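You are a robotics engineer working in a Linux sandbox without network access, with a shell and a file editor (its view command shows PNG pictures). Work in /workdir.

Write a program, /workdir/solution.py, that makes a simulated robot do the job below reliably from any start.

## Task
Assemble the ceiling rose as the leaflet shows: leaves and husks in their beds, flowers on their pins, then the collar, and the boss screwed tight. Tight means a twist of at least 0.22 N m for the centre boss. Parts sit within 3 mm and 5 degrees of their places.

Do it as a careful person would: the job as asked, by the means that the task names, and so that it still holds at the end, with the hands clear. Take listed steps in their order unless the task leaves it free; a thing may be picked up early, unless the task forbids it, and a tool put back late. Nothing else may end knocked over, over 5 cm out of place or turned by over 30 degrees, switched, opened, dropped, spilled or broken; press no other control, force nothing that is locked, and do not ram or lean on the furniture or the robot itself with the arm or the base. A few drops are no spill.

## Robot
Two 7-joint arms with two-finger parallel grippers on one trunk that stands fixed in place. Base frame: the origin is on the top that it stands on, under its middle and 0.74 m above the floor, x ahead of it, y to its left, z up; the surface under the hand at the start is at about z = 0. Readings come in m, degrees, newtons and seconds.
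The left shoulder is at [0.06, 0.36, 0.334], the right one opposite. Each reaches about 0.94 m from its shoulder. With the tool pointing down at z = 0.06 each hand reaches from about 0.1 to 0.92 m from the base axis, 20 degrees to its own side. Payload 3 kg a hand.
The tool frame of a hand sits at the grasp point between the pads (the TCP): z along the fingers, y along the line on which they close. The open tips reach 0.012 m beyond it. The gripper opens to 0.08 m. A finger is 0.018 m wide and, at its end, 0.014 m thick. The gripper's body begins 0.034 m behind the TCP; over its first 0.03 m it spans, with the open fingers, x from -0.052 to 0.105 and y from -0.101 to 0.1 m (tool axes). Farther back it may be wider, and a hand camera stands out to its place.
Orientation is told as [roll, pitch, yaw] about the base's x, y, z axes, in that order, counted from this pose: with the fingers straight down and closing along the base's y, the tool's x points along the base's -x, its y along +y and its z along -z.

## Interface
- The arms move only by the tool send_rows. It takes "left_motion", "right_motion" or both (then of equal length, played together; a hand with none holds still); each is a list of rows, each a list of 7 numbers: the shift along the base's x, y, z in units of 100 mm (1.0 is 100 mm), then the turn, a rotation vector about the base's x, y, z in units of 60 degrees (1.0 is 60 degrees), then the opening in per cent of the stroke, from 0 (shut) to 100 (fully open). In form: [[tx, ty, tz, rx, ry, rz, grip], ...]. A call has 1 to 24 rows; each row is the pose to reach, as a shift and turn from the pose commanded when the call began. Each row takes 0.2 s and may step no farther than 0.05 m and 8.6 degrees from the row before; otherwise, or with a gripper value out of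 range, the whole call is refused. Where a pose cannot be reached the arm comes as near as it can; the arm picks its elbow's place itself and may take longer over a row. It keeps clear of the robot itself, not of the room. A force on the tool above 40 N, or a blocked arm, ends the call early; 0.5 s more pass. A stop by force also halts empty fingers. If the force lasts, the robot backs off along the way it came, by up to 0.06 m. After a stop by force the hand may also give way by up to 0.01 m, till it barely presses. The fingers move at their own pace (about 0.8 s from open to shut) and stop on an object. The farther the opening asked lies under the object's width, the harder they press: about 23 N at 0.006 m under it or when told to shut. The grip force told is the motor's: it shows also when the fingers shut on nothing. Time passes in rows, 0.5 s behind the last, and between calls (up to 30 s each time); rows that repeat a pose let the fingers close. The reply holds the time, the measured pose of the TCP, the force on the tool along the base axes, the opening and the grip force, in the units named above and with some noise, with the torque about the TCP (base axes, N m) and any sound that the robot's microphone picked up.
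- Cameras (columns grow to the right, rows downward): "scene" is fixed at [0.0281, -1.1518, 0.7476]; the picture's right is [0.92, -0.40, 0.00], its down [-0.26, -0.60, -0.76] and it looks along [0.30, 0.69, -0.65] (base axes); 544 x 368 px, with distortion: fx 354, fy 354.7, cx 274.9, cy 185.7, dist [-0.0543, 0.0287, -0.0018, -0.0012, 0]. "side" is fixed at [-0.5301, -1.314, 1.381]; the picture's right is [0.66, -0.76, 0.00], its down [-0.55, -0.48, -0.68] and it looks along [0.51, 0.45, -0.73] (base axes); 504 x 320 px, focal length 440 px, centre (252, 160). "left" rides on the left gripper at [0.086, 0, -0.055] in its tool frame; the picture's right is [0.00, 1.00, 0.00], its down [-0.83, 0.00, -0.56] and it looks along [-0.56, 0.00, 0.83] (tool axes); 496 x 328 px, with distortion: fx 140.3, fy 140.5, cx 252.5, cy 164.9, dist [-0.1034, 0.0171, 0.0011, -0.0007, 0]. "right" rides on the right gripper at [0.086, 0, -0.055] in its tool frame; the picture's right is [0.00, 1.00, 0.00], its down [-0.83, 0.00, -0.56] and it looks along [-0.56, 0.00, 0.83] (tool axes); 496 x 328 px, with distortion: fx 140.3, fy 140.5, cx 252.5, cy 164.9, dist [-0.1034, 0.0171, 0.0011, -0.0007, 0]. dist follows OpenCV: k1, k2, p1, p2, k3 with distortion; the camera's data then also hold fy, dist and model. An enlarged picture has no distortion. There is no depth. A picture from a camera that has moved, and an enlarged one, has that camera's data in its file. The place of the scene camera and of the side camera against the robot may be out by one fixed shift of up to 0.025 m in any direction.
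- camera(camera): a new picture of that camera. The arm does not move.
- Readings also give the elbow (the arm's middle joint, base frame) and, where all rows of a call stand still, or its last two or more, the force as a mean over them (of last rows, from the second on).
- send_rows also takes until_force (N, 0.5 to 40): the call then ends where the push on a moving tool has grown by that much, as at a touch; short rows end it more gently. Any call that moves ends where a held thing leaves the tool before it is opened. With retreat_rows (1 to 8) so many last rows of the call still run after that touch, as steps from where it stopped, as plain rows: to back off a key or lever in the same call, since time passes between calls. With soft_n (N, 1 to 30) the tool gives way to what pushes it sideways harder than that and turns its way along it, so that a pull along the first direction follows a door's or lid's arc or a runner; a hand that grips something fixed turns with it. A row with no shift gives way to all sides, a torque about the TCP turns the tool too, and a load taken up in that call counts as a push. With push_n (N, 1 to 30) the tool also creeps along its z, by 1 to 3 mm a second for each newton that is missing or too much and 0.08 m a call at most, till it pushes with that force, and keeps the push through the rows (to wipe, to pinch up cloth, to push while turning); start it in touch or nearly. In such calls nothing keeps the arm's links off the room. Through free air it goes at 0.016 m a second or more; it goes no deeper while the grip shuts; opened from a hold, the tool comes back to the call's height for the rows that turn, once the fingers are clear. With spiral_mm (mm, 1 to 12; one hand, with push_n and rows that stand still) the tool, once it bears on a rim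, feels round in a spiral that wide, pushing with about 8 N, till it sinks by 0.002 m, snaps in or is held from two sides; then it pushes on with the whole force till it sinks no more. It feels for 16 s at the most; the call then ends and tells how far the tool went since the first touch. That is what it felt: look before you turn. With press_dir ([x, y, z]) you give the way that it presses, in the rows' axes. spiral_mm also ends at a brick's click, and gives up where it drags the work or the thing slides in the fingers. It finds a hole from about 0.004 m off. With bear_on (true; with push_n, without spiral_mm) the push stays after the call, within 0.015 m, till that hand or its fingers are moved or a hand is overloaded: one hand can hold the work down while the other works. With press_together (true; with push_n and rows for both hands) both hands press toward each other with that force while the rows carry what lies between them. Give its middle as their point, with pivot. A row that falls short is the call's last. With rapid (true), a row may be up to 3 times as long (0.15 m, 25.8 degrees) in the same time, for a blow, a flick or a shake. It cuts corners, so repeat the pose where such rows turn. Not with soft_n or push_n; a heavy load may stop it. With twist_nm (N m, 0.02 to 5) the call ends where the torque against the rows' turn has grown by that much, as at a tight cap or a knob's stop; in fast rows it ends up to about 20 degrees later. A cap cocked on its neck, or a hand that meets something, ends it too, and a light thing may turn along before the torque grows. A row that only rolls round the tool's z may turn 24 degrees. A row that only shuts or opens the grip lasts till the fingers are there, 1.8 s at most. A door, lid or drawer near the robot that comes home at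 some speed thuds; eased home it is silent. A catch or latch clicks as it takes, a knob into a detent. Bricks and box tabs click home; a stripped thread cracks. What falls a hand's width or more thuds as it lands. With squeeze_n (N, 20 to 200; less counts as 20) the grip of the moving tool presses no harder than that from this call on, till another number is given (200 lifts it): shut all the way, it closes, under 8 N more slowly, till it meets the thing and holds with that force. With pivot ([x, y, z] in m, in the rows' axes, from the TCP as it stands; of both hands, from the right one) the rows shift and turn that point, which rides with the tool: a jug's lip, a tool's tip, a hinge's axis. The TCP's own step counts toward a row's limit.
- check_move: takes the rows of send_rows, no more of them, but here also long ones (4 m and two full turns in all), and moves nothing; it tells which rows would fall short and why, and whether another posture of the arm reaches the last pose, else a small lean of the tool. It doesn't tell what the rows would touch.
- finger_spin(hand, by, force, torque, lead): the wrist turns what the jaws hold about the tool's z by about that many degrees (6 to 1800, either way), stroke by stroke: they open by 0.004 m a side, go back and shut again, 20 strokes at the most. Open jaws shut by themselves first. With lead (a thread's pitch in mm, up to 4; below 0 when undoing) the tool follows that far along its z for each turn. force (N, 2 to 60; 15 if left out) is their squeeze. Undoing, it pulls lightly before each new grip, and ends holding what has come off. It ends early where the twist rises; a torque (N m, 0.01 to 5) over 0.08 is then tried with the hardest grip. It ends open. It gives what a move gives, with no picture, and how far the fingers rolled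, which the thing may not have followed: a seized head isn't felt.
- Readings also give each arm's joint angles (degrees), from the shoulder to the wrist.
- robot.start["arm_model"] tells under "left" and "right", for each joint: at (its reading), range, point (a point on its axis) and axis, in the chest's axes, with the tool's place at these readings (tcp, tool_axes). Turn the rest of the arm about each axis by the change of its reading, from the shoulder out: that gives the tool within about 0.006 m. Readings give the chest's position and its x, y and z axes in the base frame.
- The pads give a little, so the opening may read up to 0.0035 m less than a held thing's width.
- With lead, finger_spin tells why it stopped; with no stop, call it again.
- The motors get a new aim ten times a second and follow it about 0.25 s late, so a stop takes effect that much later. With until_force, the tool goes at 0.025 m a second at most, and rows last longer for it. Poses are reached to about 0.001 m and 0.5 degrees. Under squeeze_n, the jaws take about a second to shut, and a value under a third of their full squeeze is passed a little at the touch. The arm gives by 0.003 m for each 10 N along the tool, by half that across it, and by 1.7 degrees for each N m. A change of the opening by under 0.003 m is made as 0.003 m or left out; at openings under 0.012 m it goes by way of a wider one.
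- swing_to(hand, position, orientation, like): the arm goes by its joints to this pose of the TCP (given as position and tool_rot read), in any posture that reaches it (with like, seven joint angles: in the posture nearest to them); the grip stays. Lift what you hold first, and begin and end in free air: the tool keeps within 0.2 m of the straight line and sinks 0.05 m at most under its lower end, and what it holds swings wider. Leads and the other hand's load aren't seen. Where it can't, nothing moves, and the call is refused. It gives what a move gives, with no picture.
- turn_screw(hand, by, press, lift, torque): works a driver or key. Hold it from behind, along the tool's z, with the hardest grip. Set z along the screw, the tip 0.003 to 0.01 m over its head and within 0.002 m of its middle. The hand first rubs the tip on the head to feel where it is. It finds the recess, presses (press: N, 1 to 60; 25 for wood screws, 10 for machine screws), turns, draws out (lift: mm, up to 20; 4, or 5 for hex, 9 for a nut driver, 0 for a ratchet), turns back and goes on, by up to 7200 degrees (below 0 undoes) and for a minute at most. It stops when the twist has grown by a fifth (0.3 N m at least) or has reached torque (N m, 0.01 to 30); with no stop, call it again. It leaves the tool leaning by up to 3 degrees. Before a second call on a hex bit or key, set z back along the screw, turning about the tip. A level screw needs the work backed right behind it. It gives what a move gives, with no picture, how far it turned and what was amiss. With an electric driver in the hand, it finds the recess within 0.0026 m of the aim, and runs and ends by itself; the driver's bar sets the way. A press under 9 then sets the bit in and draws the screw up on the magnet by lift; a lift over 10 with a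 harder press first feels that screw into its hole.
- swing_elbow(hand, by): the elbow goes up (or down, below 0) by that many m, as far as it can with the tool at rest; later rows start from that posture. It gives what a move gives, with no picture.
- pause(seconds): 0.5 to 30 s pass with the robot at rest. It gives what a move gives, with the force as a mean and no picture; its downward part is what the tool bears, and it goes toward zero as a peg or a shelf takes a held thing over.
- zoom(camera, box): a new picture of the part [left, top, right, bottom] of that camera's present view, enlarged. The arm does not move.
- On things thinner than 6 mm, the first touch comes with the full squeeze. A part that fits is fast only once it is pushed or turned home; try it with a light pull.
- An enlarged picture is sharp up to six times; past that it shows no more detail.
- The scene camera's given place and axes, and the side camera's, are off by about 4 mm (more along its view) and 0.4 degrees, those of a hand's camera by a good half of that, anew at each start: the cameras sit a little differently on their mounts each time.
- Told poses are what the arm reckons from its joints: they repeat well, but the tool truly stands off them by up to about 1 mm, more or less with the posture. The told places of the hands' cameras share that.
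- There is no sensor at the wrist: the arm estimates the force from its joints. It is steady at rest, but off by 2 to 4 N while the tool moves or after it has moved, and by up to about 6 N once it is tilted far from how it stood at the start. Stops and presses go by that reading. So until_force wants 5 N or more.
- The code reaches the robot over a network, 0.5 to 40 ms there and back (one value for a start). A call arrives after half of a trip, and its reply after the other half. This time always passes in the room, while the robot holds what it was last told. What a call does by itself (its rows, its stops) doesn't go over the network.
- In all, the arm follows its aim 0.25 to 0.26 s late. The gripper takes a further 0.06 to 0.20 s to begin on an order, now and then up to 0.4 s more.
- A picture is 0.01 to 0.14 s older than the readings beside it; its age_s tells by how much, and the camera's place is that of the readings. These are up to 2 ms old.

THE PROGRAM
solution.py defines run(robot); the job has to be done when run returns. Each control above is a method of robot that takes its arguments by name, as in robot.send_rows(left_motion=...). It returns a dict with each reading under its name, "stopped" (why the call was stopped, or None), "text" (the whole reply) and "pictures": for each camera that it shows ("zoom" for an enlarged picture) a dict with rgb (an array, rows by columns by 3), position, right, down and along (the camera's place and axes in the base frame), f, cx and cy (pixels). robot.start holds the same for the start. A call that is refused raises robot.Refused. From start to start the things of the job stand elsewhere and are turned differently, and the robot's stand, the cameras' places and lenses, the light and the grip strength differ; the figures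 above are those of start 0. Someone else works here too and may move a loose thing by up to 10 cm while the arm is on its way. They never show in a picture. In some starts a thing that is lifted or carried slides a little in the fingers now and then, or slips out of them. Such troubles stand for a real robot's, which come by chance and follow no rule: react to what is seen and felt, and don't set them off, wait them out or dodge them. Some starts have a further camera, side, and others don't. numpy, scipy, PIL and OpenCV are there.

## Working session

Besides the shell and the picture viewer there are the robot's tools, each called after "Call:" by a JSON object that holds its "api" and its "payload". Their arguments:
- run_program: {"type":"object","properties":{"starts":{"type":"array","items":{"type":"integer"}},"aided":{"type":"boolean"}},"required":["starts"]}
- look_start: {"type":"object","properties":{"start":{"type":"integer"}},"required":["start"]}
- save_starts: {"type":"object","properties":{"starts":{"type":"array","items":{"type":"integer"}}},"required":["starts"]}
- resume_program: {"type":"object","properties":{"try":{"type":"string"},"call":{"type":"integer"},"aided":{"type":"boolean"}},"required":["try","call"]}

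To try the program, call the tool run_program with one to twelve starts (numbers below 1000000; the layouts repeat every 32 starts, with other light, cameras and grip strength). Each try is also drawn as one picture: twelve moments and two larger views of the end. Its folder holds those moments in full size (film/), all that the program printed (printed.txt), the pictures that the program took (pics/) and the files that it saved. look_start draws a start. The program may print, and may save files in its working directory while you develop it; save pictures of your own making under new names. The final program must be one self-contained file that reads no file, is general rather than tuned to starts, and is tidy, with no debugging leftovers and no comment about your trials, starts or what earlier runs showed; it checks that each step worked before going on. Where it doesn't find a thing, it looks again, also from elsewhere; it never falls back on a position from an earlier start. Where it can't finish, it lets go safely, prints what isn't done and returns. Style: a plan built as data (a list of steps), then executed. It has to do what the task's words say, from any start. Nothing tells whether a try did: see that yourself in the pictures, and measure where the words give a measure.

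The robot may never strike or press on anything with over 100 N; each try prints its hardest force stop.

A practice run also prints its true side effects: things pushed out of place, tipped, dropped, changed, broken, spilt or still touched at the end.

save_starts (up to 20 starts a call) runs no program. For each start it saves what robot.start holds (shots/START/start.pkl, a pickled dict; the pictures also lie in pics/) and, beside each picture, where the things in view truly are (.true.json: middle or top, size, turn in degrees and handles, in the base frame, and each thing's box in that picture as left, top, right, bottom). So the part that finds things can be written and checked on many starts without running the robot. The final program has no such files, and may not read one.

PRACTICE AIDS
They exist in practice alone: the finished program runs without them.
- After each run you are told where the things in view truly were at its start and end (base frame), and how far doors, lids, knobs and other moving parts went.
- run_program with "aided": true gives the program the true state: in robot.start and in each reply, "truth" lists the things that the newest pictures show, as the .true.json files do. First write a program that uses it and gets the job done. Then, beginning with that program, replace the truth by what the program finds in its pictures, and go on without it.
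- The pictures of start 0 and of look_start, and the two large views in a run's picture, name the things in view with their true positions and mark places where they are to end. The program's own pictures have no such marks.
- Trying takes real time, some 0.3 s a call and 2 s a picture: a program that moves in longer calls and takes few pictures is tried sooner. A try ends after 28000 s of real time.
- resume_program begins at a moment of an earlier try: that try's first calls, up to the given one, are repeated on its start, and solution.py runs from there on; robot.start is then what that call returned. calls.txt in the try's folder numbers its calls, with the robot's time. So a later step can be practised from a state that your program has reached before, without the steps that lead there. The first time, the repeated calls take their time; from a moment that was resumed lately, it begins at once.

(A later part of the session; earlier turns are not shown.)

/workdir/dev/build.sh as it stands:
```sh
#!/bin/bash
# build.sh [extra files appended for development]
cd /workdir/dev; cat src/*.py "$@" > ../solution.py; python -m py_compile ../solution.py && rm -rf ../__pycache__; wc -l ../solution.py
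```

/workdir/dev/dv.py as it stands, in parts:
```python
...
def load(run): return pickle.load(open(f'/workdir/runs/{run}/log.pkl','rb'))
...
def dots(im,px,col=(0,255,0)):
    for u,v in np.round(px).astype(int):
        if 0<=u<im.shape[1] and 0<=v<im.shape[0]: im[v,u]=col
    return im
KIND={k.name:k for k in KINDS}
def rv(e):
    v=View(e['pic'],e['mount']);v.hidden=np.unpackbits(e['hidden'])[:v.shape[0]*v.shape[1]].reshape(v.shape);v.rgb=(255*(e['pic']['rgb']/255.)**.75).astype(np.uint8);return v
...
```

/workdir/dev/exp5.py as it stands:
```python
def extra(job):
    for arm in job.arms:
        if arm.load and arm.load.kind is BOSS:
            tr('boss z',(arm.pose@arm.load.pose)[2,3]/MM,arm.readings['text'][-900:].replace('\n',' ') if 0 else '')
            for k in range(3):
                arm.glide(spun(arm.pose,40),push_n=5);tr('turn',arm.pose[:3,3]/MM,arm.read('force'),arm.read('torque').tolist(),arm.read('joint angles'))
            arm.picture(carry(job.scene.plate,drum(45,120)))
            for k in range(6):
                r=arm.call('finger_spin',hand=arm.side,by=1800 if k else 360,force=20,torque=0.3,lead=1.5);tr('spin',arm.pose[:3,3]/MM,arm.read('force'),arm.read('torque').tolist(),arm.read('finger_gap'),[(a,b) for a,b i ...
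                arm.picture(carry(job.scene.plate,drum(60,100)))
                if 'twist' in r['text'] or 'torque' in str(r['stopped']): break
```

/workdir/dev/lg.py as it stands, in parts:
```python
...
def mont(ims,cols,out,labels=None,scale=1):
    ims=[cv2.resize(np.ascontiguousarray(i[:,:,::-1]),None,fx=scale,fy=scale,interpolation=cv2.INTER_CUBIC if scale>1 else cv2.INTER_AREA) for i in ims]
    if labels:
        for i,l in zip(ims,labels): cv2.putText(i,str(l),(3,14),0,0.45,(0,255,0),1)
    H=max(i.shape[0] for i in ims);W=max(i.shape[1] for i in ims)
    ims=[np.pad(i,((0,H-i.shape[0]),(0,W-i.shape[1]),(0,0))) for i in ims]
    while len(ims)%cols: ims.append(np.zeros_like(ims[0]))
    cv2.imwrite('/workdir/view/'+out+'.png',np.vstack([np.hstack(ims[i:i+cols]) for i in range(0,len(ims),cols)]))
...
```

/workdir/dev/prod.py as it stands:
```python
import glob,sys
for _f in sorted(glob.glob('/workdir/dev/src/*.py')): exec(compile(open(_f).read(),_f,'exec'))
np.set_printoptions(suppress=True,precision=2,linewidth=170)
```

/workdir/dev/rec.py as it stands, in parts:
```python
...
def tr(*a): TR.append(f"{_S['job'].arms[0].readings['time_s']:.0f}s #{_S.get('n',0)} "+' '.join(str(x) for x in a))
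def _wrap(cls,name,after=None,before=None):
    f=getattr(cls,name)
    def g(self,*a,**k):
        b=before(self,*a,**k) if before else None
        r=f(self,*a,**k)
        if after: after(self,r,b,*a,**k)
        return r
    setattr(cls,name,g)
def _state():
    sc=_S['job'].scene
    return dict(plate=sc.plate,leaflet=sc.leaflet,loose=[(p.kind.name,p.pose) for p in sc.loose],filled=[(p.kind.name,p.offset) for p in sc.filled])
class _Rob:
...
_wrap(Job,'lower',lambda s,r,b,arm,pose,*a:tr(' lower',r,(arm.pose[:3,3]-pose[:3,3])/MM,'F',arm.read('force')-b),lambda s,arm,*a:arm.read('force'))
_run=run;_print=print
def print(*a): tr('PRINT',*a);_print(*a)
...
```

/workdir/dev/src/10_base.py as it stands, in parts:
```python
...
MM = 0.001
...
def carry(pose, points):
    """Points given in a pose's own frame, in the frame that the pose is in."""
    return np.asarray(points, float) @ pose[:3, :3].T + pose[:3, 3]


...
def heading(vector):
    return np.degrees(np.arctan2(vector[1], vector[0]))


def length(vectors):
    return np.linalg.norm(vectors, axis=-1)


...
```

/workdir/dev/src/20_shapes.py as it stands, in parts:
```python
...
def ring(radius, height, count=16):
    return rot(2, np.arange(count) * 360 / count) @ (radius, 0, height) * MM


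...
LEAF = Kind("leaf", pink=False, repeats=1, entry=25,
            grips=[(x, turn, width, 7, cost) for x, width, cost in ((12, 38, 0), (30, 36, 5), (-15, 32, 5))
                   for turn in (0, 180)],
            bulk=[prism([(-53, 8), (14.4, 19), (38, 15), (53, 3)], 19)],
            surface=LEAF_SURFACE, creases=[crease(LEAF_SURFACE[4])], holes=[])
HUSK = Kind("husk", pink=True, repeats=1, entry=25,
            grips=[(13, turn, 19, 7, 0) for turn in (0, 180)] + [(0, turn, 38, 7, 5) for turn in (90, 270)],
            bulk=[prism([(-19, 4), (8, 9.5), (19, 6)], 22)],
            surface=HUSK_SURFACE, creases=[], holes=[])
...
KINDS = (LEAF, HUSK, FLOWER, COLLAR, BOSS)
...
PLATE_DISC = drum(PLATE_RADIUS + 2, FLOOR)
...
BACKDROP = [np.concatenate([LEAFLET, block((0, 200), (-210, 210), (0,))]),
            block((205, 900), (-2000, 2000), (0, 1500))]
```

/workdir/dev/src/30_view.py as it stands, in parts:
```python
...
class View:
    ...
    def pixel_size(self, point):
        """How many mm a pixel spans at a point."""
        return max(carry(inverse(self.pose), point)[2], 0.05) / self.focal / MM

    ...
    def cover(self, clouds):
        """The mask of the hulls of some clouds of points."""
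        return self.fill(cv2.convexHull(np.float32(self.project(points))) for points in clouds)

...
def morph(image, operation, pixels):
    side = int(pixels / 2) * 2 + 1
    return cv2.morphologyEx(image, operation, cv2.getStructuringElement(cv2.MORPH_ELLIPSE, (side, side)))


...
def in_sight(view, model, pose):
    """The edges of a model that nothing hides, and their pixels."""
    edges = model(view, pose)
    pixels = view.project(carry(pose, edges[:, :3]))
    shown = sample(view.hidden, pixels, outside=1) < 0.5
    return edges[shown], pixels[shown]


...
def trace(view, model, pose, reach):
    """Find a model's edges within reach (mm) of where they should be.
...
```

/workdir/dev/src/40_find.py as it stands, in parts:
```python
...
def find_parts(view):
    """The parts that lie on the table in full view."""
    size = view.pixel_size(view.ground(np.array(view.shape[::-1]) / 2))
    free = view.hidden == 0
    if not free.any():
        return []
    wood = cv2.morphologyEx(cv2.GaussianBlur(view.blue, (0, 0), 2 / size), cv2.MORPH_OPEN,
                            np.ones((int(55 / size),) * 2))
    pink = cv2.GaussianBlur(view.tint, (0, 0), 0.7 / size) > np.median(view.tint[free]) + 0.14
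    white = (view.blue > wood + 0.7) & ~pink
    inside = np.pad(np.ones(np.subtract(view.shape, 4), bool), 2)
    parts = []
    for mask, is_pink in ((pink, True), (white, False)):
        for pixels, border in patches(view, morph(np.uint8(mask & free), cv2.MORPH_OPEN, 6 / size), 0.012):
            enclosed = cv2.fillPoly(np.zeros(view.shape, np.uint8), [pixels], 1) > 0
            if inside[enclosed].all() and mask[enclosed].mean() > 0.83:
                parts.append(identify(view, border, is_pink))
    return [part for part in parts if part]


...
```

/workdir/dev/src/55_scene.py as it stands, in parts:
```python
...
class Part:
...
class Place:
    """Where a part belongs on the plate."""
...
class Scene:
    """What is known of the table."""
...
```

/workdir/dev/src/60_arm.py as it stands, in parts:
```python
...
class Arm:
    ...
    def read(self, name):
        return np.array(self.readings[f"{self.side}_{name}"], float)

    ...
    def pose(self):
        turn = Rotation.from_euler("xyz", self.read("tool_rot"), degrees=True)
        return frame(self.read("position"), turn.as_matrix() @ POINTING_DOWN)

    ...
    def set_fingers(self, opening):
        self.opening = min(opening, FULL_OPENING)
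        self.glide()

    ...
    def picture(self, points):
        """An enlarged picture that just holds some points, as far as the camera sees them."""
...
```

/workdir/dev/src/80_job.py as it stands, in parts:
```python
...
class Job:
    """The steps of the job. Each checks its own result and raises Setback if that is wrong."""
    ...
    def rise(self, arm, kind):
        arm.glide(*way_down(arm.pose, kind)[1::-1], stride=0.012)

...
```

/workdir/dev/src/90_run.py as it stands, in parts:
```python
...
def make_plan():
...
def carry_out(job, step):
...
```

View /workdir/runs/010_start27/film.png

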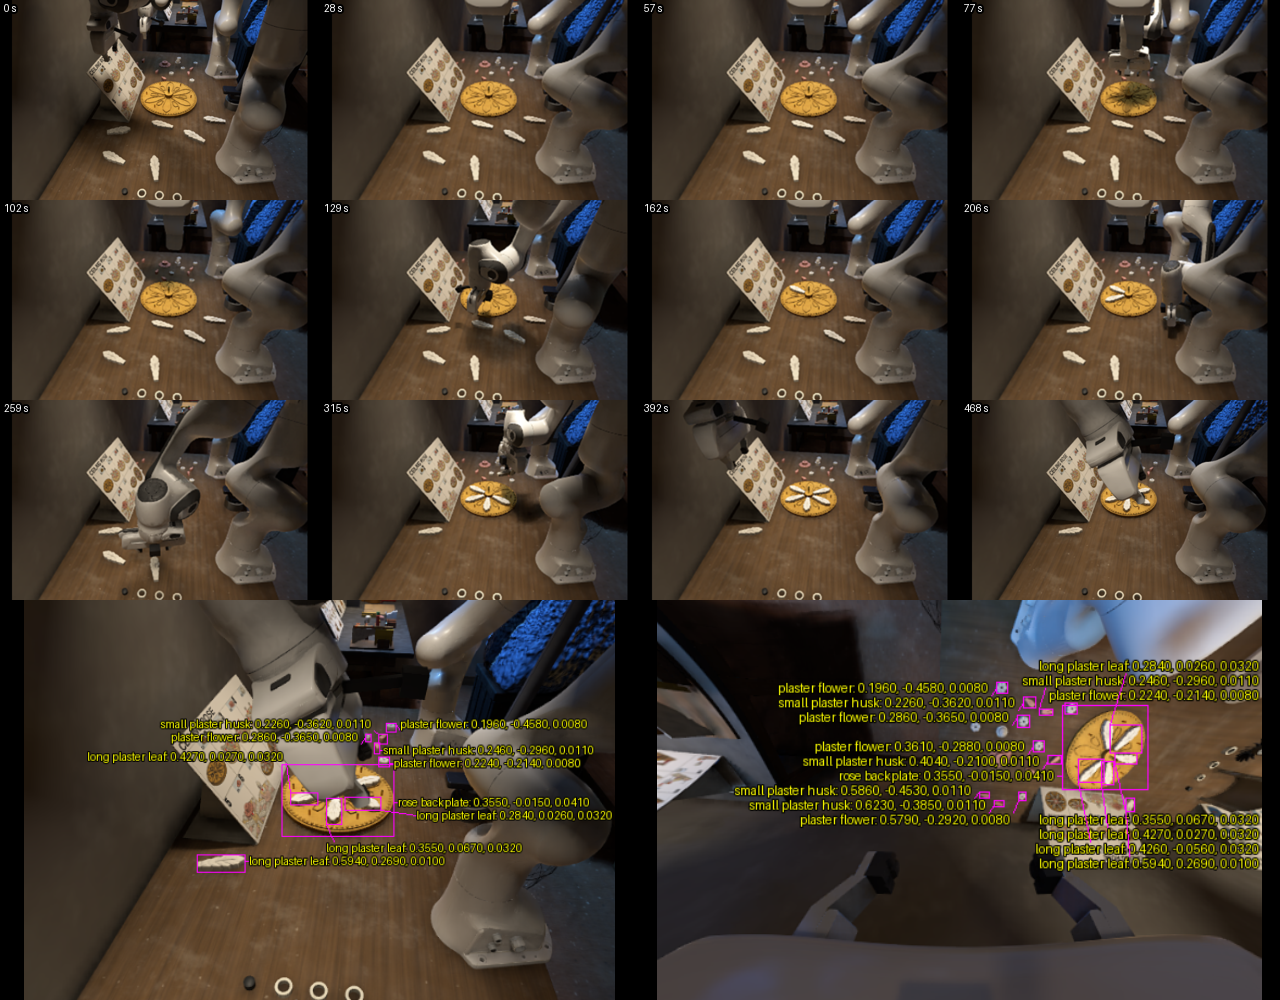

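```bash
cd /workdir && sed -n 150,166p runs/010_start27/calls.txt | cut -c1-260; cd dev; export OMP_NUM_THREADS=1; cat > /tmp/a.py <<'E'
import sys;sys.path.insert(0,'/workdir/dev')
from dv import *
L=load('010_start27')
for i,e in enumerate(L[:52]): print(i,e['n'],e['tag'],e['side'],end=' | ')
print()
for k,p in L[23]['loose']: print(k,p[:2,3]/MM,round(heading(p[:,0])))
print([ (k,(p[:2,3]/MM).round()) for k,p in L[-1]['loose'] if k=='husk'])
ims=[]
for i in (38,39,40,27):
    e=L[i];v=rv(e)
    for k,p in e['loose']:
        dots(v.rgb,in_sight(v,partial(part_edges,KIND[k]),p)[1])
    ims.append(v.rgb)
mont(ims,2,'a',None,1.3)
E
python /tmp/a.py; cat lg.py | tail -15
```

```text
150 232.9 s swing_to
151 234.1 s send_rows
152 234.1 s zoom
153 235.4 s send_rows
154 235.4 s check_move
155 237.3 s send_rows
156 239.7 s send_rows
157 242.6 s send_rows
158 243.9 s send_rows
159 245.3 s send_rows
160 248.2 s send_rows
161 250.1 s swing_to
162 251.2 s send_rows
163 251.2 s zoom
164 254.9 s swing_to
165 255.6 s send_rows
166 255.7 s zoom
0 7 look_from<locate_plate right | 1 11 look_from<locate_plate left | 2 15 look_from<locate_leaflet right | 3 19 look_from<check_camera left | 4 22 look_from<check_camera left | 5 25 look_from<check_camera left | 6 28 look_from<check_camera left | 7 31 look_from<check_camera left | 8 34 look_from<check_camera left | 9 38 look_from<check_camera right | 10 41 look_from<check_camera right | 11 44 look_from<check_camera right | 12 47 look_from<check_camera right | 13 50 look_from<check_camera right | 14 53 look_from<check_camera right | 15 57 look_from<look_over right | 16 60 look_from<look_over right | 17 64 look_from<look_over right | 18 67 look_from<look_over right | 19 71 look_from<look_over left | 20 74 look_from<look_over left | 21 77 look_from<look_over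 left | 22 80 look_from<look_over left | 23 83 pick<fit_part left | 24 93 note_plate<g left | 25 94 note_load<g left | 26 99 note_load<g left | 27 102 seat<fit_part left | 28 107 pick<fit_part right | 29 117 note_plate<g right | 30 118 note_load<g right | 31 123 note_load<g right | 32 126 seat<fit_part right | 33 129 pick<fit_part right | 34 139 note_plate<g right | 35 140 note_load<g right | 36 145 note_load<g right | 37 148 seat<fit_part right | 38 152 pick<fit_part left | 39 163 pick<fit_part left | 40 166 look_from<look_over left | 41 169 pick<fit_part left | 42 179 note_plate<g left | 43 180 note_load<g left | 44 185 note_load<g left | 45 188 seat<fit_part left | 46 191 pick<fit_part left | 47 202 note_plate<g left | 48 203 note_load<g left | 49 208 note_load<g left | 50 211 seat<fit_part left | 51 215 look_from<look_over right | 
husk [  -2.34 -662.48] 167
flower [ 321.93 -524.48] 43
husk [ 623.2  -385.85] -109
husk [ 586.54 -453.37] 81
husk [ 461.39 -297.15] 72
collar [ 419.81 -419.96] 124
flower [ 579.41 -292.43] 85
husk [ 244.79 -298.1 ] -79
husk [ 226.41 -364.27] -130
flower [ 361.26 -288.61] 144
boss [ 326.3  -433.68] 154
flower [ 286.31 -366.11] 144
flower [ 196.57 -458.83] 97
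flower [ 223.35 -214.98] 77
husk [ 406.29 -211.05] 137
husk [690.67 212.47] -163
husk [614.01 200.48] 10
leaf [559.03 258.19] -162
leaf [535.89 403.44] -20
leaf [364.98 426.44] -77
leaf [365.18 197.39] -13
leaf [216.48 251.51] -30
leaf [116.38 135.44] -7
[('husk', array([  -2., -662.])), ('husk', array([691., 212.])), ('husk', array([614., 200.])), ('husk', array([24., 75.])), ('husk', array([ 596., -659.])), ('husk', array([714., 215.])), ('husk', array([ 625., -389.])), ('husk', array([ 587., -455.])), ('husk', array([ 460., -295.])), ('husk', array([ 403., -211.])), ('husk', array([ 244., -297.])), ('husk', array([ 223., -362.]))]
    ims=[np.pad(i,((0,H-i.shape[0]),(0,W-i.shape[1]),(0,0))) for i in ims]
    while len(ims)%cols: ims.append(np.zeros_like(ims[0]))
    cv2.imwrite('/workdir/view/'+out+'.png',np.vstack([np.hstack(ims[i:i+cols]) for i in range(0,len(ims),cols)]))
def ray(pic,u,v):
    return np.array(pic['along'])+(u-pic['cx'])/pic['f']*np.array(pic['right'])+(v-pic['cy'])/pic['f']*np.array(pic['down'])
def back(pic,u,v,z):
    r=ray(pic,u,v);return pic['position']+r*(z-pic['position'][2])/r[2]
def tri(obs):
    A=np.zeros((3,3));b=np.zeros(3)
    for pic,u,v in obs:
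        r=ray(pic,u,v);r=r/np.linalg.norm(r);M=np.eye(3)-np.outer(r,r);A+=M;b+=M@pic['position']
    return np.linalg.solve(A,b)
def mounted(pic,m):
    A=np.stack([pic['right'],pic['down'],pic['along']],1);B=A@Rot.from_rotvec(m[3:]*1e-3).as_matrix()
    return dict(pic,position=pic['position']+A@m[:3]*1e-3,right=B[:,0],down=B[:,1],along=B[:,2])
```

View /workdir/view/a.png

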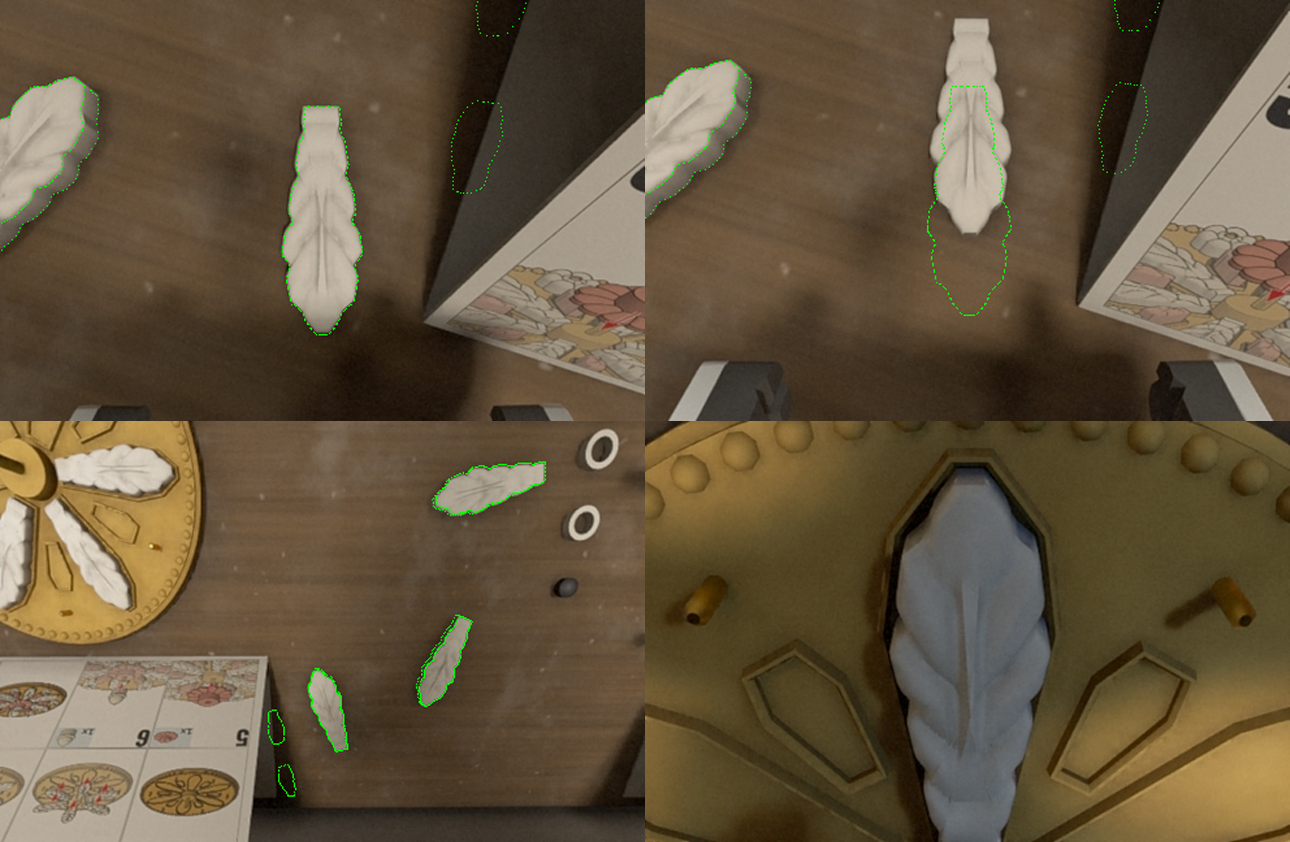

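```bash
cd /workdir/dev; export OMP_NUM_THREADS=1; cat > /tmp/a.py <<'E'
import sys;sys.path.insert(0,'/workdir/dev')
from dv import *
L=load('010_start27')
T=[(623,-385),(246,-296),(404,-210),(226,-362),(586,-453),(461,-297)]
for i,e in enumerate(L):
    if 'look_over' not in e['tag'] or i>67: continue
    v=rv(e);v.hidden|=v.cover([carry(e['plate'],PLATE_DISC),carry(e['leaflet'],BACKDROP[0])])
    free=v.hidden==0
    rgb=np.log(e['pic']['rgb']+3.)
    for p in find_parts(v):
        if p.kind is not HUSK: continue
        m=v.cover([carry(p.pose,p.kind.surface.reshape(-1,3))]);s=v.pixel_size(p.pose[:3,3])
        inn=morph(m,cv2.MORPH_ERODE,5/s)>0;out=morph(m,cv2.MORPH_DILATE,14/s)>morph(m,cv2.MORPH_DILATE,5/s)
        ok=min(length(np.array(T)-p.pose[:2,3]/MM))<8
        sh=trace(v,partial(part_edges,HUSK),p.pose,.8)[2]
        print(i,ok,(p.pose[:2,3]/MM).round(),round(heading(p.pose[:,0])),f'px {s:.2f} share {sh:.2f} tint in {np.median(v.tint[inn])-np.median(v.tint[free]):.2f} out90 {np.percentile(v.tint[out],85)-np.median(v.tint[free]):.2f} light {np.median(v.light[inn])-np.median(v.light[out]):.2f} red {np.median((rgb[...,0]-rgb[...,1])[inn])-np.median((rgb[...,0]-rgb[...,1])[free]):.2f}')
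E
python /tmp/a.py
```

```text
15 True [ 404. -208.] 140 px 1.55 share 0.76 tint in 0.20 out90 0.05 light 0.67 red 0.22
15 True [ 247. -295.] -85 px 1.53 share 0.59 tint in 0.22 out90 0.08 light 0.76 red 0.20
15 True [ 223. -363.] 64 px 1.53 share 0.73 tint in 0.22 out90 0.08 light 0.79 red 0.17
15 False [  -2. -662.] 167 px 1.50 share 0.71 tint in 0.22 out90 0.27 light 0.01 red 0.15
16 True [ 624. -385.] -100 px 1.71 share 0.84 tint in 0.22 out90 0.04 light 0.71 red 0.17
16 True [ 588. -456.] 77 px 1.66 share 0.67 tint in 0.23 out90 0.08 light 0.74 red 0.15
16 True [ 461. -295.] 75 px 1.50 share 0.63 tint in 0.21 out90 0.05 light 0.80 red 0.14
16 True [ 404. -211.] 138 px 1.42 share 0.84 tint in 0.20 out90 0.03 light 0.72 red 0.13
17 True [ 623. -386.] -109 px 1.71 share 0.89 tint in 0.22 out90 0.04 light 0.59 red 0.08
17 True [ 587. -453.] 81 px 1.66 share 0.76 tint in 0.24 out90 0.07 light 0.67 red 0.12
17 True [ 461. -297.] 72 px 1.50 share 0.59 tint in 0.22 out90 0.08 light 0.86 red 0.10
17 True [ 406. -212.] 131 px 1.42 share 0.62 tint in 0.22 out90 0.07 light 0.83 red 0.14
18 True [ 402. -207.] -50 px 1.56 share 0.65 tint in 0.18 out90 0.08 light 0.82 red 0.06
18 True [ 245. -298.] -79 px 1.54 share 0.75 tint in 0.21 out90 0.03 light 0.72 red 0.07
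18 True [ 226. -364.] -130 px 1.53 share 0.71 tint in 0.23 out90 0.14 light 0.72 red 0.11
19 True [ 404. -213.] 139 px 1.57 share 0.91 tint in 0.21 out90 0.04 light 0.66 red 0.08
20 True [ 406. -211.] 137 px 1.60 share 0.97 tint in 0.23 out90 0.06 light 0.61 red 0.08
21 False [691. 212.] -163 px 1.80 share 0.72 tint in 0.13 out90 0.10 light -0.85 red 0.12
21 False [614. 200.] 10 px 1.70 share 0.82 tint in 0.03 out90 0.03 light -0.61 red 0.00
21 False [554. 748.] -105 px 1.63 share 0.57 tint in -0.02 out90 -0.03 light -0.03 red -0.46
51 True [ 244. -293.] -96 px 1.54 share 0.62 tint in 0.22 out90 0.11 light 0.76 red 0.22
51 True [ 224. -365.] 56 px 1.54 share 0.70 tint in 0.24 out90 0.14 light 0.78 red 0.20
51 False [ -47. -703.] 169 px 1.50 share 0.84 tint in 0.15 out90 0.16 light -0.08 red 0.02
52 True [ 624. -386.] -102 px 1.76 share 0.77 tint in 0.23 out90 0.05 light 0.66 red 0.18
52 True [ 588. -454.] 83 px 1.71 share 0.76 tint in 0.24 out90 0.07 light 0.72 red 0.15
52 True [ 405. -210.] 141 px 1.47 share 0.96 tint in 0.20 out90 0.03 light 0.77 red 0.13
53 True [ 626. -386.] -103 px 1.76 share 0.90 tint in 0.24 out90 0.08 light 0.61 red 0.16
53 True [ 589. -454.] 78 px 1.71 share 0.88 tint in 0.25 out90 0.08 light 0.61 red 0.14
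53 True [ 462. -297.] 70 px 1.55 share 0.79 tint in 0.22 out90 0.05 light 0.79 red 0.06
53 True [ 405. -209.] -50 px 1.48 share 0.83 tint in 0.21 out90 0.09 light 0.79 red 0.08
54 True [ 247. -296.] -83 px 1.55 share 0.66 tint in 0.21 out90 0.06 light 0.78 red 0.07
54 True [ 226. -363.] 55 px 1.54 share 0.62 tint in 0.24 out90 0.10 light 0.74 red 0.11
57 False [556. 745.] -106 px 1.68 share 0.62 tint in 0.07 out90 -0.03 light -0.01 red -0.37
59 True [ 404. -210.] 136 px 1.56 share 0.89 tint in 0.21 out90 0.04 light 0.57 red 0.23
59 True [ 226. -361.] 64 px 1.54 share 0.66 tint in 0.23 out90 0.07 light 0.79 red 0.19
60 True [ 624. -385.] -100 px 1.72 share 0.91 tint in 0.21 out90 0.03 light 0.67 red 0.17
60 True [ 588. -451.] 85 px 1.67 share 0.79 tint in 0.22 out90 0.05 light 0.75 red 0.16
60 True [ 460. -294.] 80 px 1.50 share 0.67 tint in 0.20 out90 0.03 light 0.78 red 0.14
60 True [ 404. -211.] 139 px 1.43 share 0.89 tint in 0.19 out90 0.02 light 0.68 red 0.13
61 True [ 623. -386.] -97 px 1.71 share 0.79 tint in 0.22 out90 0.02 light 0.67 red 0.11
61 True [ 588. -454.] 78 px 1.67 share 0.86 tint in 0.19 out90 0.07 light 0.76 red 0.06
61 True [ 459. -291.] -96 px 1.50 share 0.76 tint in 0.21 out90 0.14 light 0.77 red 0.11
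61 True [ 407. -211.] -55 px 1.43 share 0.63 tint in 0.21 out90 0.16 light 0.79 red 0.18
62 True [ 404. -211.] 137 px 1.56 share 0.68 tint in 0.22 out90 0.05 light 0.82 red 0.17
62 True [ 246. -295.] -81 px 1.54 share 0.59 tint in 0.20 out90 0.08 light 0.79 red 0.12
62 True [ 226. -364.] -129 px 1.53 share 0.75 tint in 0.19 out90 0.17 light 0.73 red 0.07
63 True [ 405. -212.] 139 px 1.57 share 0.98 tint in 0.20 out90 0.03 light 0.74 red 0.08
64 True [ 405. -212.] 137 px 1.45 share 0.97 tint in 0.23 out90 0.06 light 0.69 red 0.08
65 False [713. 202.] 135 px 1.85 share 0.79 tint in 0.15 out90 0.17 light -0.34 red 0.17
65 False [722. 667.] -119 px 1.86 share 0.56 tint in 0.14 out90 0.08 light -0.13 red 0.18
67 True [ 460. -293.] 81 px 1.56 share 0.84 tint in 0.21 out90 0.05 light 0.80 red 0.21
67 True [ 403. -208.] 139 px 1.55 share 0.86 tint in 0.20 out90 0.05 light 0.73 red 0.20
67 True [ 244. -294.] -89 px 1.52 share 0.77 tint in 0.22 out90 0.06 light 0.77 red 0.18
67 True [ 226. -360.] 64 px 1.52 share 0.73 tint in 0.23 out90 0.07 light 0.79 red 0.15
```

```bash
cd /workdir/dev; export OMP_NUM_THREADS=1; cat > mkres.py <<'E'
# mkres.py RUN LOGINDEX : writes res.py, which restores the job's state of that picture
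from dv import *
import base64
L=load(sys.argv[1]);i=int(sys.argv[2]);e=L[i]
st={k:e[k] for k in ('plate','leaflet','loose','filled','load','side')}
st['mounts']={x['side']:x['mount'] for x in L}
if 'mounts' in e: st['mounts']=e['mounts']
open('res.py','w').write(f'''
import base64
_ST=pickle.loads(base64.b64decode({base64.b64encode(pickle.dumps(st))!r}))
def restore(robot):
    job=Job(robot);K={{k.name:k for k in KINDS}};s=_ST
    job.scene=Scene(s['plate'],s['leaflet'],[Part(K[k],p) for k,p in s['loose']],[Place(K[k],p) for k,p in s['filled']])
    for a in job.arms:
        a.mount=s['mounts'][a.side];a.opening=float(a.read('finger_gap'))
        if s['load'] and a.side==s['side']: a.load=Part(K[s['load'][0]],s['load'][1]);a.opening=0
    return job
''')
print('call',e['n'],e['tag'])
E
python mkres.py 010_start27 38
python - <<'E'
import re
p='/workdir/dev/src/40_find.py';s=open(p).read()
s=s.replace("""    pink = cv2.GaussianBlur(view.tint, (0, 0), 0.7 / size) > np.median(view.tint[free]) + 0.14
    white = (view.blue > wood + 0.7) & ~pink
""","""    pink = cv2.GaussianBlur(view.tint, (0, 0), 0.7 / size) > np.median(view.tint[free]) + 0.14
    white = (view.blue > wood + 0.7) & ~pink
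""")
s=s.replace("""            if inside[enclosed].all() and mask[enclosed].mean() > 0.83:
""","""            bright = np.percentile((view.blue - wood)[enclosed], 70) > 0.6
            if bright and inside[enclosed].all() and mask[enclosed].mean() > 0.83:
""")
open(p,'w').write(s)
p='/workdir/dev/rec.py';s=open(p).read()
s=s.replace("_run=run;","_wrap(Arm,'set_fingers',lambda s,r,b,o:o==0 and tr(' shut',s.read('finger_gap')/MM,s.read('gripper_force')))\n_run=run;")
s=s.replace("return dict(plate=sc.plate,","return dict(mounts={a.side:a.mount for a in _S['job'].arms},plate=sc.plate,")
open(p,'w').write(s)
E
cat > exp6.py <<'E'
def _run(robot):
    job=restore(robot);arm=job.arms[0]
    job.scene.loose=[p for p in job.scene.loose if not(p.kind is HUSK and (p.pose[1,3]>0 or p.pose[0,3]<0.1))]
    P=arm.pose
    for o in (58,44,40,36,30,0):
        arm.set_fingers(o*MM);tr('close',o,arm.read('finger_gap')/MM,arm.read('gripper_force'),arm.read('force'));arm.picture(ring(70,0)+P[:3,3]*(1,1,0))
    arm.set_fingers(.058);job.rise(arm,LEAF)
    plan=make_plan()
    for st in plan[9:11]+plan[12:]:
        carry_out(job,st)
E
./build.sh rec.py res.py exp5.py exp6.py
```

```text
call 152 pick<fit_part
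1475 ../solution.py
```

Call:
{"api": "resume_program", "payload": {"try": "010_start27", "call": 157, "aided": true}}

```text
start 27: the program crashed; ended at 244 s after 1 calls; force stops 0; side effects: none; picture: runs/011_start27/film.png
truly, at the start (base frame, m): rose backplate middle [0.355, -0.015, 0.041], turned -90.0 degrees; long plaster leaf middle [0.116, 0.135, 0.01], turned -7.0 degrees; small plaster husk middle [0.623, -0.385, 0.011], turned -103.0 degrees; plaster flower middle [0.224, -0.214, 0.008], turned 77.0 degrees; long plaster leaf middle [0.217, 0.251, 0.01], turned -31.0 degrees; small plaster husk middle [0.246, -0.296, 0.011], turned -84.0 degrees; plaster flower middle [0.579, -0.292, 0.008], turned 144.0 degrees; long plaster leaf middle [0.365, 0.426, 0.01], turned -77.0 degrees; small plaster husk middle [0.404, -0.21, 0.011], turned 138.0 degrees; plaster flower middle [0.196, -0.458, 0.008], turned -85.0 degrees; long plaster leaf middle [0.366, 0.197, 0.01], turned -13.0 degrees; small plaster husk middle [0.226, -0.362, 0.011], turned 62.0 degrees; plaster flower middle [0.286, -0.365, 0.008], turned 21.0 degrees; long plaster leaf middle [0.559, 0.258, 0.01], turned -162.0 degrees; small plaster husk middle [0.586, -0.453, 0.011], turned 82.0 degrees; plaster flower middle [0.361, -0.288, 0.008], turned -155.0 degrees
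truly, at the end (base frame, m): rose backplate middle [0.355, -0.015, 0.041], turned -90.0 degrees; long plaster leaf middle [0.355, 0.067, 0.032], turned 90.0 degrees; small plaster husk middle [0.623, -0.385, 0.011], turned -103.0 degrees; plaster flower middle [0.224, -0.214, 0.008], turned 77.0 degrees; long plaster leaf middle [0.427, 0.027, 0.032], turned 30.0 degrees; small plaster husk middle [0.246, -0.296, 0.011], turned -84.0 degrees; plaster flower middle [0.579, -0.292, 0.008], turned 144.0 degrees; long plaster leaf middle [0.365, 0.426, 0.01], turned -77.0 degrees; small plaster husk middle [0.404, -0.21, 0.011], turned 138.0 degrees; plaster flower middle [0.196, -0.458, 0.008], turned -85.0 degrees; long plaster leaf middle [0.426, -0.056, 0.032], turned -30.0 degrees; small plaster husk middle [0.226, -0.362, 0.011], turned 62.0 degrees; plaster flower middle [0.286, -0.365, 0.008], turned 21.0 degrees; long plaster leaf middle [0.559, 0.258, 0.01], turned -162.0 degrees; small plaster husk middle [0.586, -0.453, 0.011], turned 82.0 degrees; plaster flower middle [0.361, -0.288, 0.008], turned -155.0 degrees
Traceback (most recent call last):
  File "solution.py", line 1441, in run
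    _run(_Rob(robot))
    ~~~~^^^^^^^^^^^^^
  File "solution.py", line 1471, in _run
    arm.set_fingers(o*MM);tr('close',o,arm.read('finger_gap')/MM,arm.read('gripper_force'),arm.read('force'));arm.picture(ring(70,0)+P[:3,3]*(1,1,0))
                                                                                                              ~~~~~~~~~~~^^^^^^^^^^^^^^^^^^^^^^^^^^^^
  File "solution.py", line 1406, in g
    r=f(self,*a,**k)
  File "solution.py", line 907, in picture
    lens = self.robot.start["pictures"][self.side]
           ~~~~~~~~~~~~~~~~~~~~~~~~~~~~^^^^^^^^^^^
KeyError: 'left'
```

```bash
cd /workdir/dev; sed -i "s|^    job=Job(robot);K=|    robot.start['pictures']={{c:robot._r.camera(camera=c)['pictures'][c] for c in SIDES}}\n    job=Job(robot);K=|" mkres.py; python mkres.py 010_start27 38; ./build.sh rec.py res.py exp5.py exp6.py
```

```text
call 152 pick<fit_part
1476 ../solution.py
```

Call:
{"api": "resume_program", "payload": {"try": "010_start27", "call": 157, "aided": true}}

```text
start 27: the program ran to its end; ended at 1259 s after 649 calls; force stops 0; side effects: none; picture: runs/012_start27/film.png
truly, at the start (base frame, m): rose backplate middle [0.355, -0.015, 0.041], turned -90.0 degrees; long plaster leaf middle [0.116, 0.135, 0.01], turned -7.0 degrees; small plaster husk middle [0.623, -0.385, 0.011], turned -103.0 degrees; plaster flower middle [0.224, -0.214, 0.008], turned 77.0 degrees; long plaster leaf middle [0.217, 0.251, 0.01], turned -31.0 degrees; small plaster husk middle [0.246, -0.296, 0.011], turned -84.0 degrees; plaster flower middle [0.579, -0.292, 0.008], turned 144.0 degrees; long plaster leaf middle [0.365, 0.426, 0.01], turned -77.0 degrees; small plaster husk middle [0.404, -0.21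, 0.011], turned 138.0 degrees; plaster flower middle [0.196, -0.458, 0.008], turned -85.0 degrees; long plaster leaf middle [0.366, 0.197, 0.01], turned -13.0 degrees; small plaster husk middle [0.226, -0.362, 0.011], turned 62.0 degrees; plaster flower middle [0.286, -0.365, 0.008], turned 21.0 degrees; long plaster leaf middle [0.559, 0.258, 0.01], turned -162.0 degrees; small plaster husk middle [0.586, -0.453, 0.011], turned 82.0 degrees; plaster flower middle [0.361, -0.288, 0.008], turned -155.0 degrees
truly, at the end (base frame, m): rose backplate middle [0.355, -0.015, 0.041], turned -90.0 degrees; long plaster leaf middle [0.355, 0.067, 0.032], turned 90.0 degrees; small plaster husk middle [0.623, -0.385, 0.011], turned -103.0 degrees; plaster flower middle [0.294, 0.091, 0.03], turned 151.0 degrees; long plaster leaf middle [0.427, 0.026, 0.032], turned 30.0 degrees; small plaster husk middle [0.246, -0.296, 0.011], turned -84.0 degrees; plaster flower middle [0.417, 0.092, 0.03], turned -24.0 degrees; long plaster leaf middle [0.284, 0.025, 0.032], turned 151.0 degrees; small plaster husk middle [0.435, -0.015, 0.033], turned 0.0 degrees; plaster flower middle [0.196, -0.458, 0.008], turned -85.0 degrees; long plaster leaf middle [0.426, -0.056, 0.032], turned -30.0 degrees; small plaster husk middle [0.226, -0.362, 0.011], turned 62.0 degrees; plaster flower middle [0.286, -0.365, 0.008], turned 21.0 degrees; long plaster leaf middle [0.592, 0.266, 0.01], turned -166.0 degrees; small plaster husk middle [0.586, -0.453, 0.011], turned 82.0 degrees; plaster flower middle [0.232, -0.015, 0.03], turned -89.0 degrees
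fit leaf 4: a leaf is not where it was
fit leaf 5: a leaf has slipped out of the fingers
fit leaf 5: no leaf was to be had
fit husk 1: a husk is not where it was
fit husk 1: a husk has to be taken another way
fit husk 1: a husk has to be taken another way
fit husk 3: a husk is not where it was
fit husk 3: a husk has to be taken another way
fit husk 3: a husk is not where it was
fit husk 3: the left arm does not reach down there
fit husk 4: the left arm does not reach down there
fit husk 4: a husk is not where it was
fit husk 4: the left arm finds no free way
fit husk 4: the left arm finds no free way
fit husk 5: the left arm finds no free way
fit husk 5: the left arm finds no free way
fit husk 5: the left arm finds no free way
fit husk 5: the left arm finds no free way
fit husk 6: the left arm finds no free way
fit husk 6: the left arm finds no free way
fit husk 6: the left arm finds no free way
fit husk 6: the left arm finds no free way
fit flower 1: a flower is not where it was
fit flower 1: a flower is not where it was
fit flower 1: a flower is not where it was
fit flower 1: a flower is not where it was
fit flower 5: the left arm finds no free way
fit flower 5: the left arm finds no free way
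fit flower 5: the left arm finds no free way
fit flower 5: the left arm finds no free way
fit flower 6: the left arm finds no free way
fit flower 6: the left arm finds no free way
fit flower 6: the left arm finds no free way
fit flower 6: the left arm finds no free way
```

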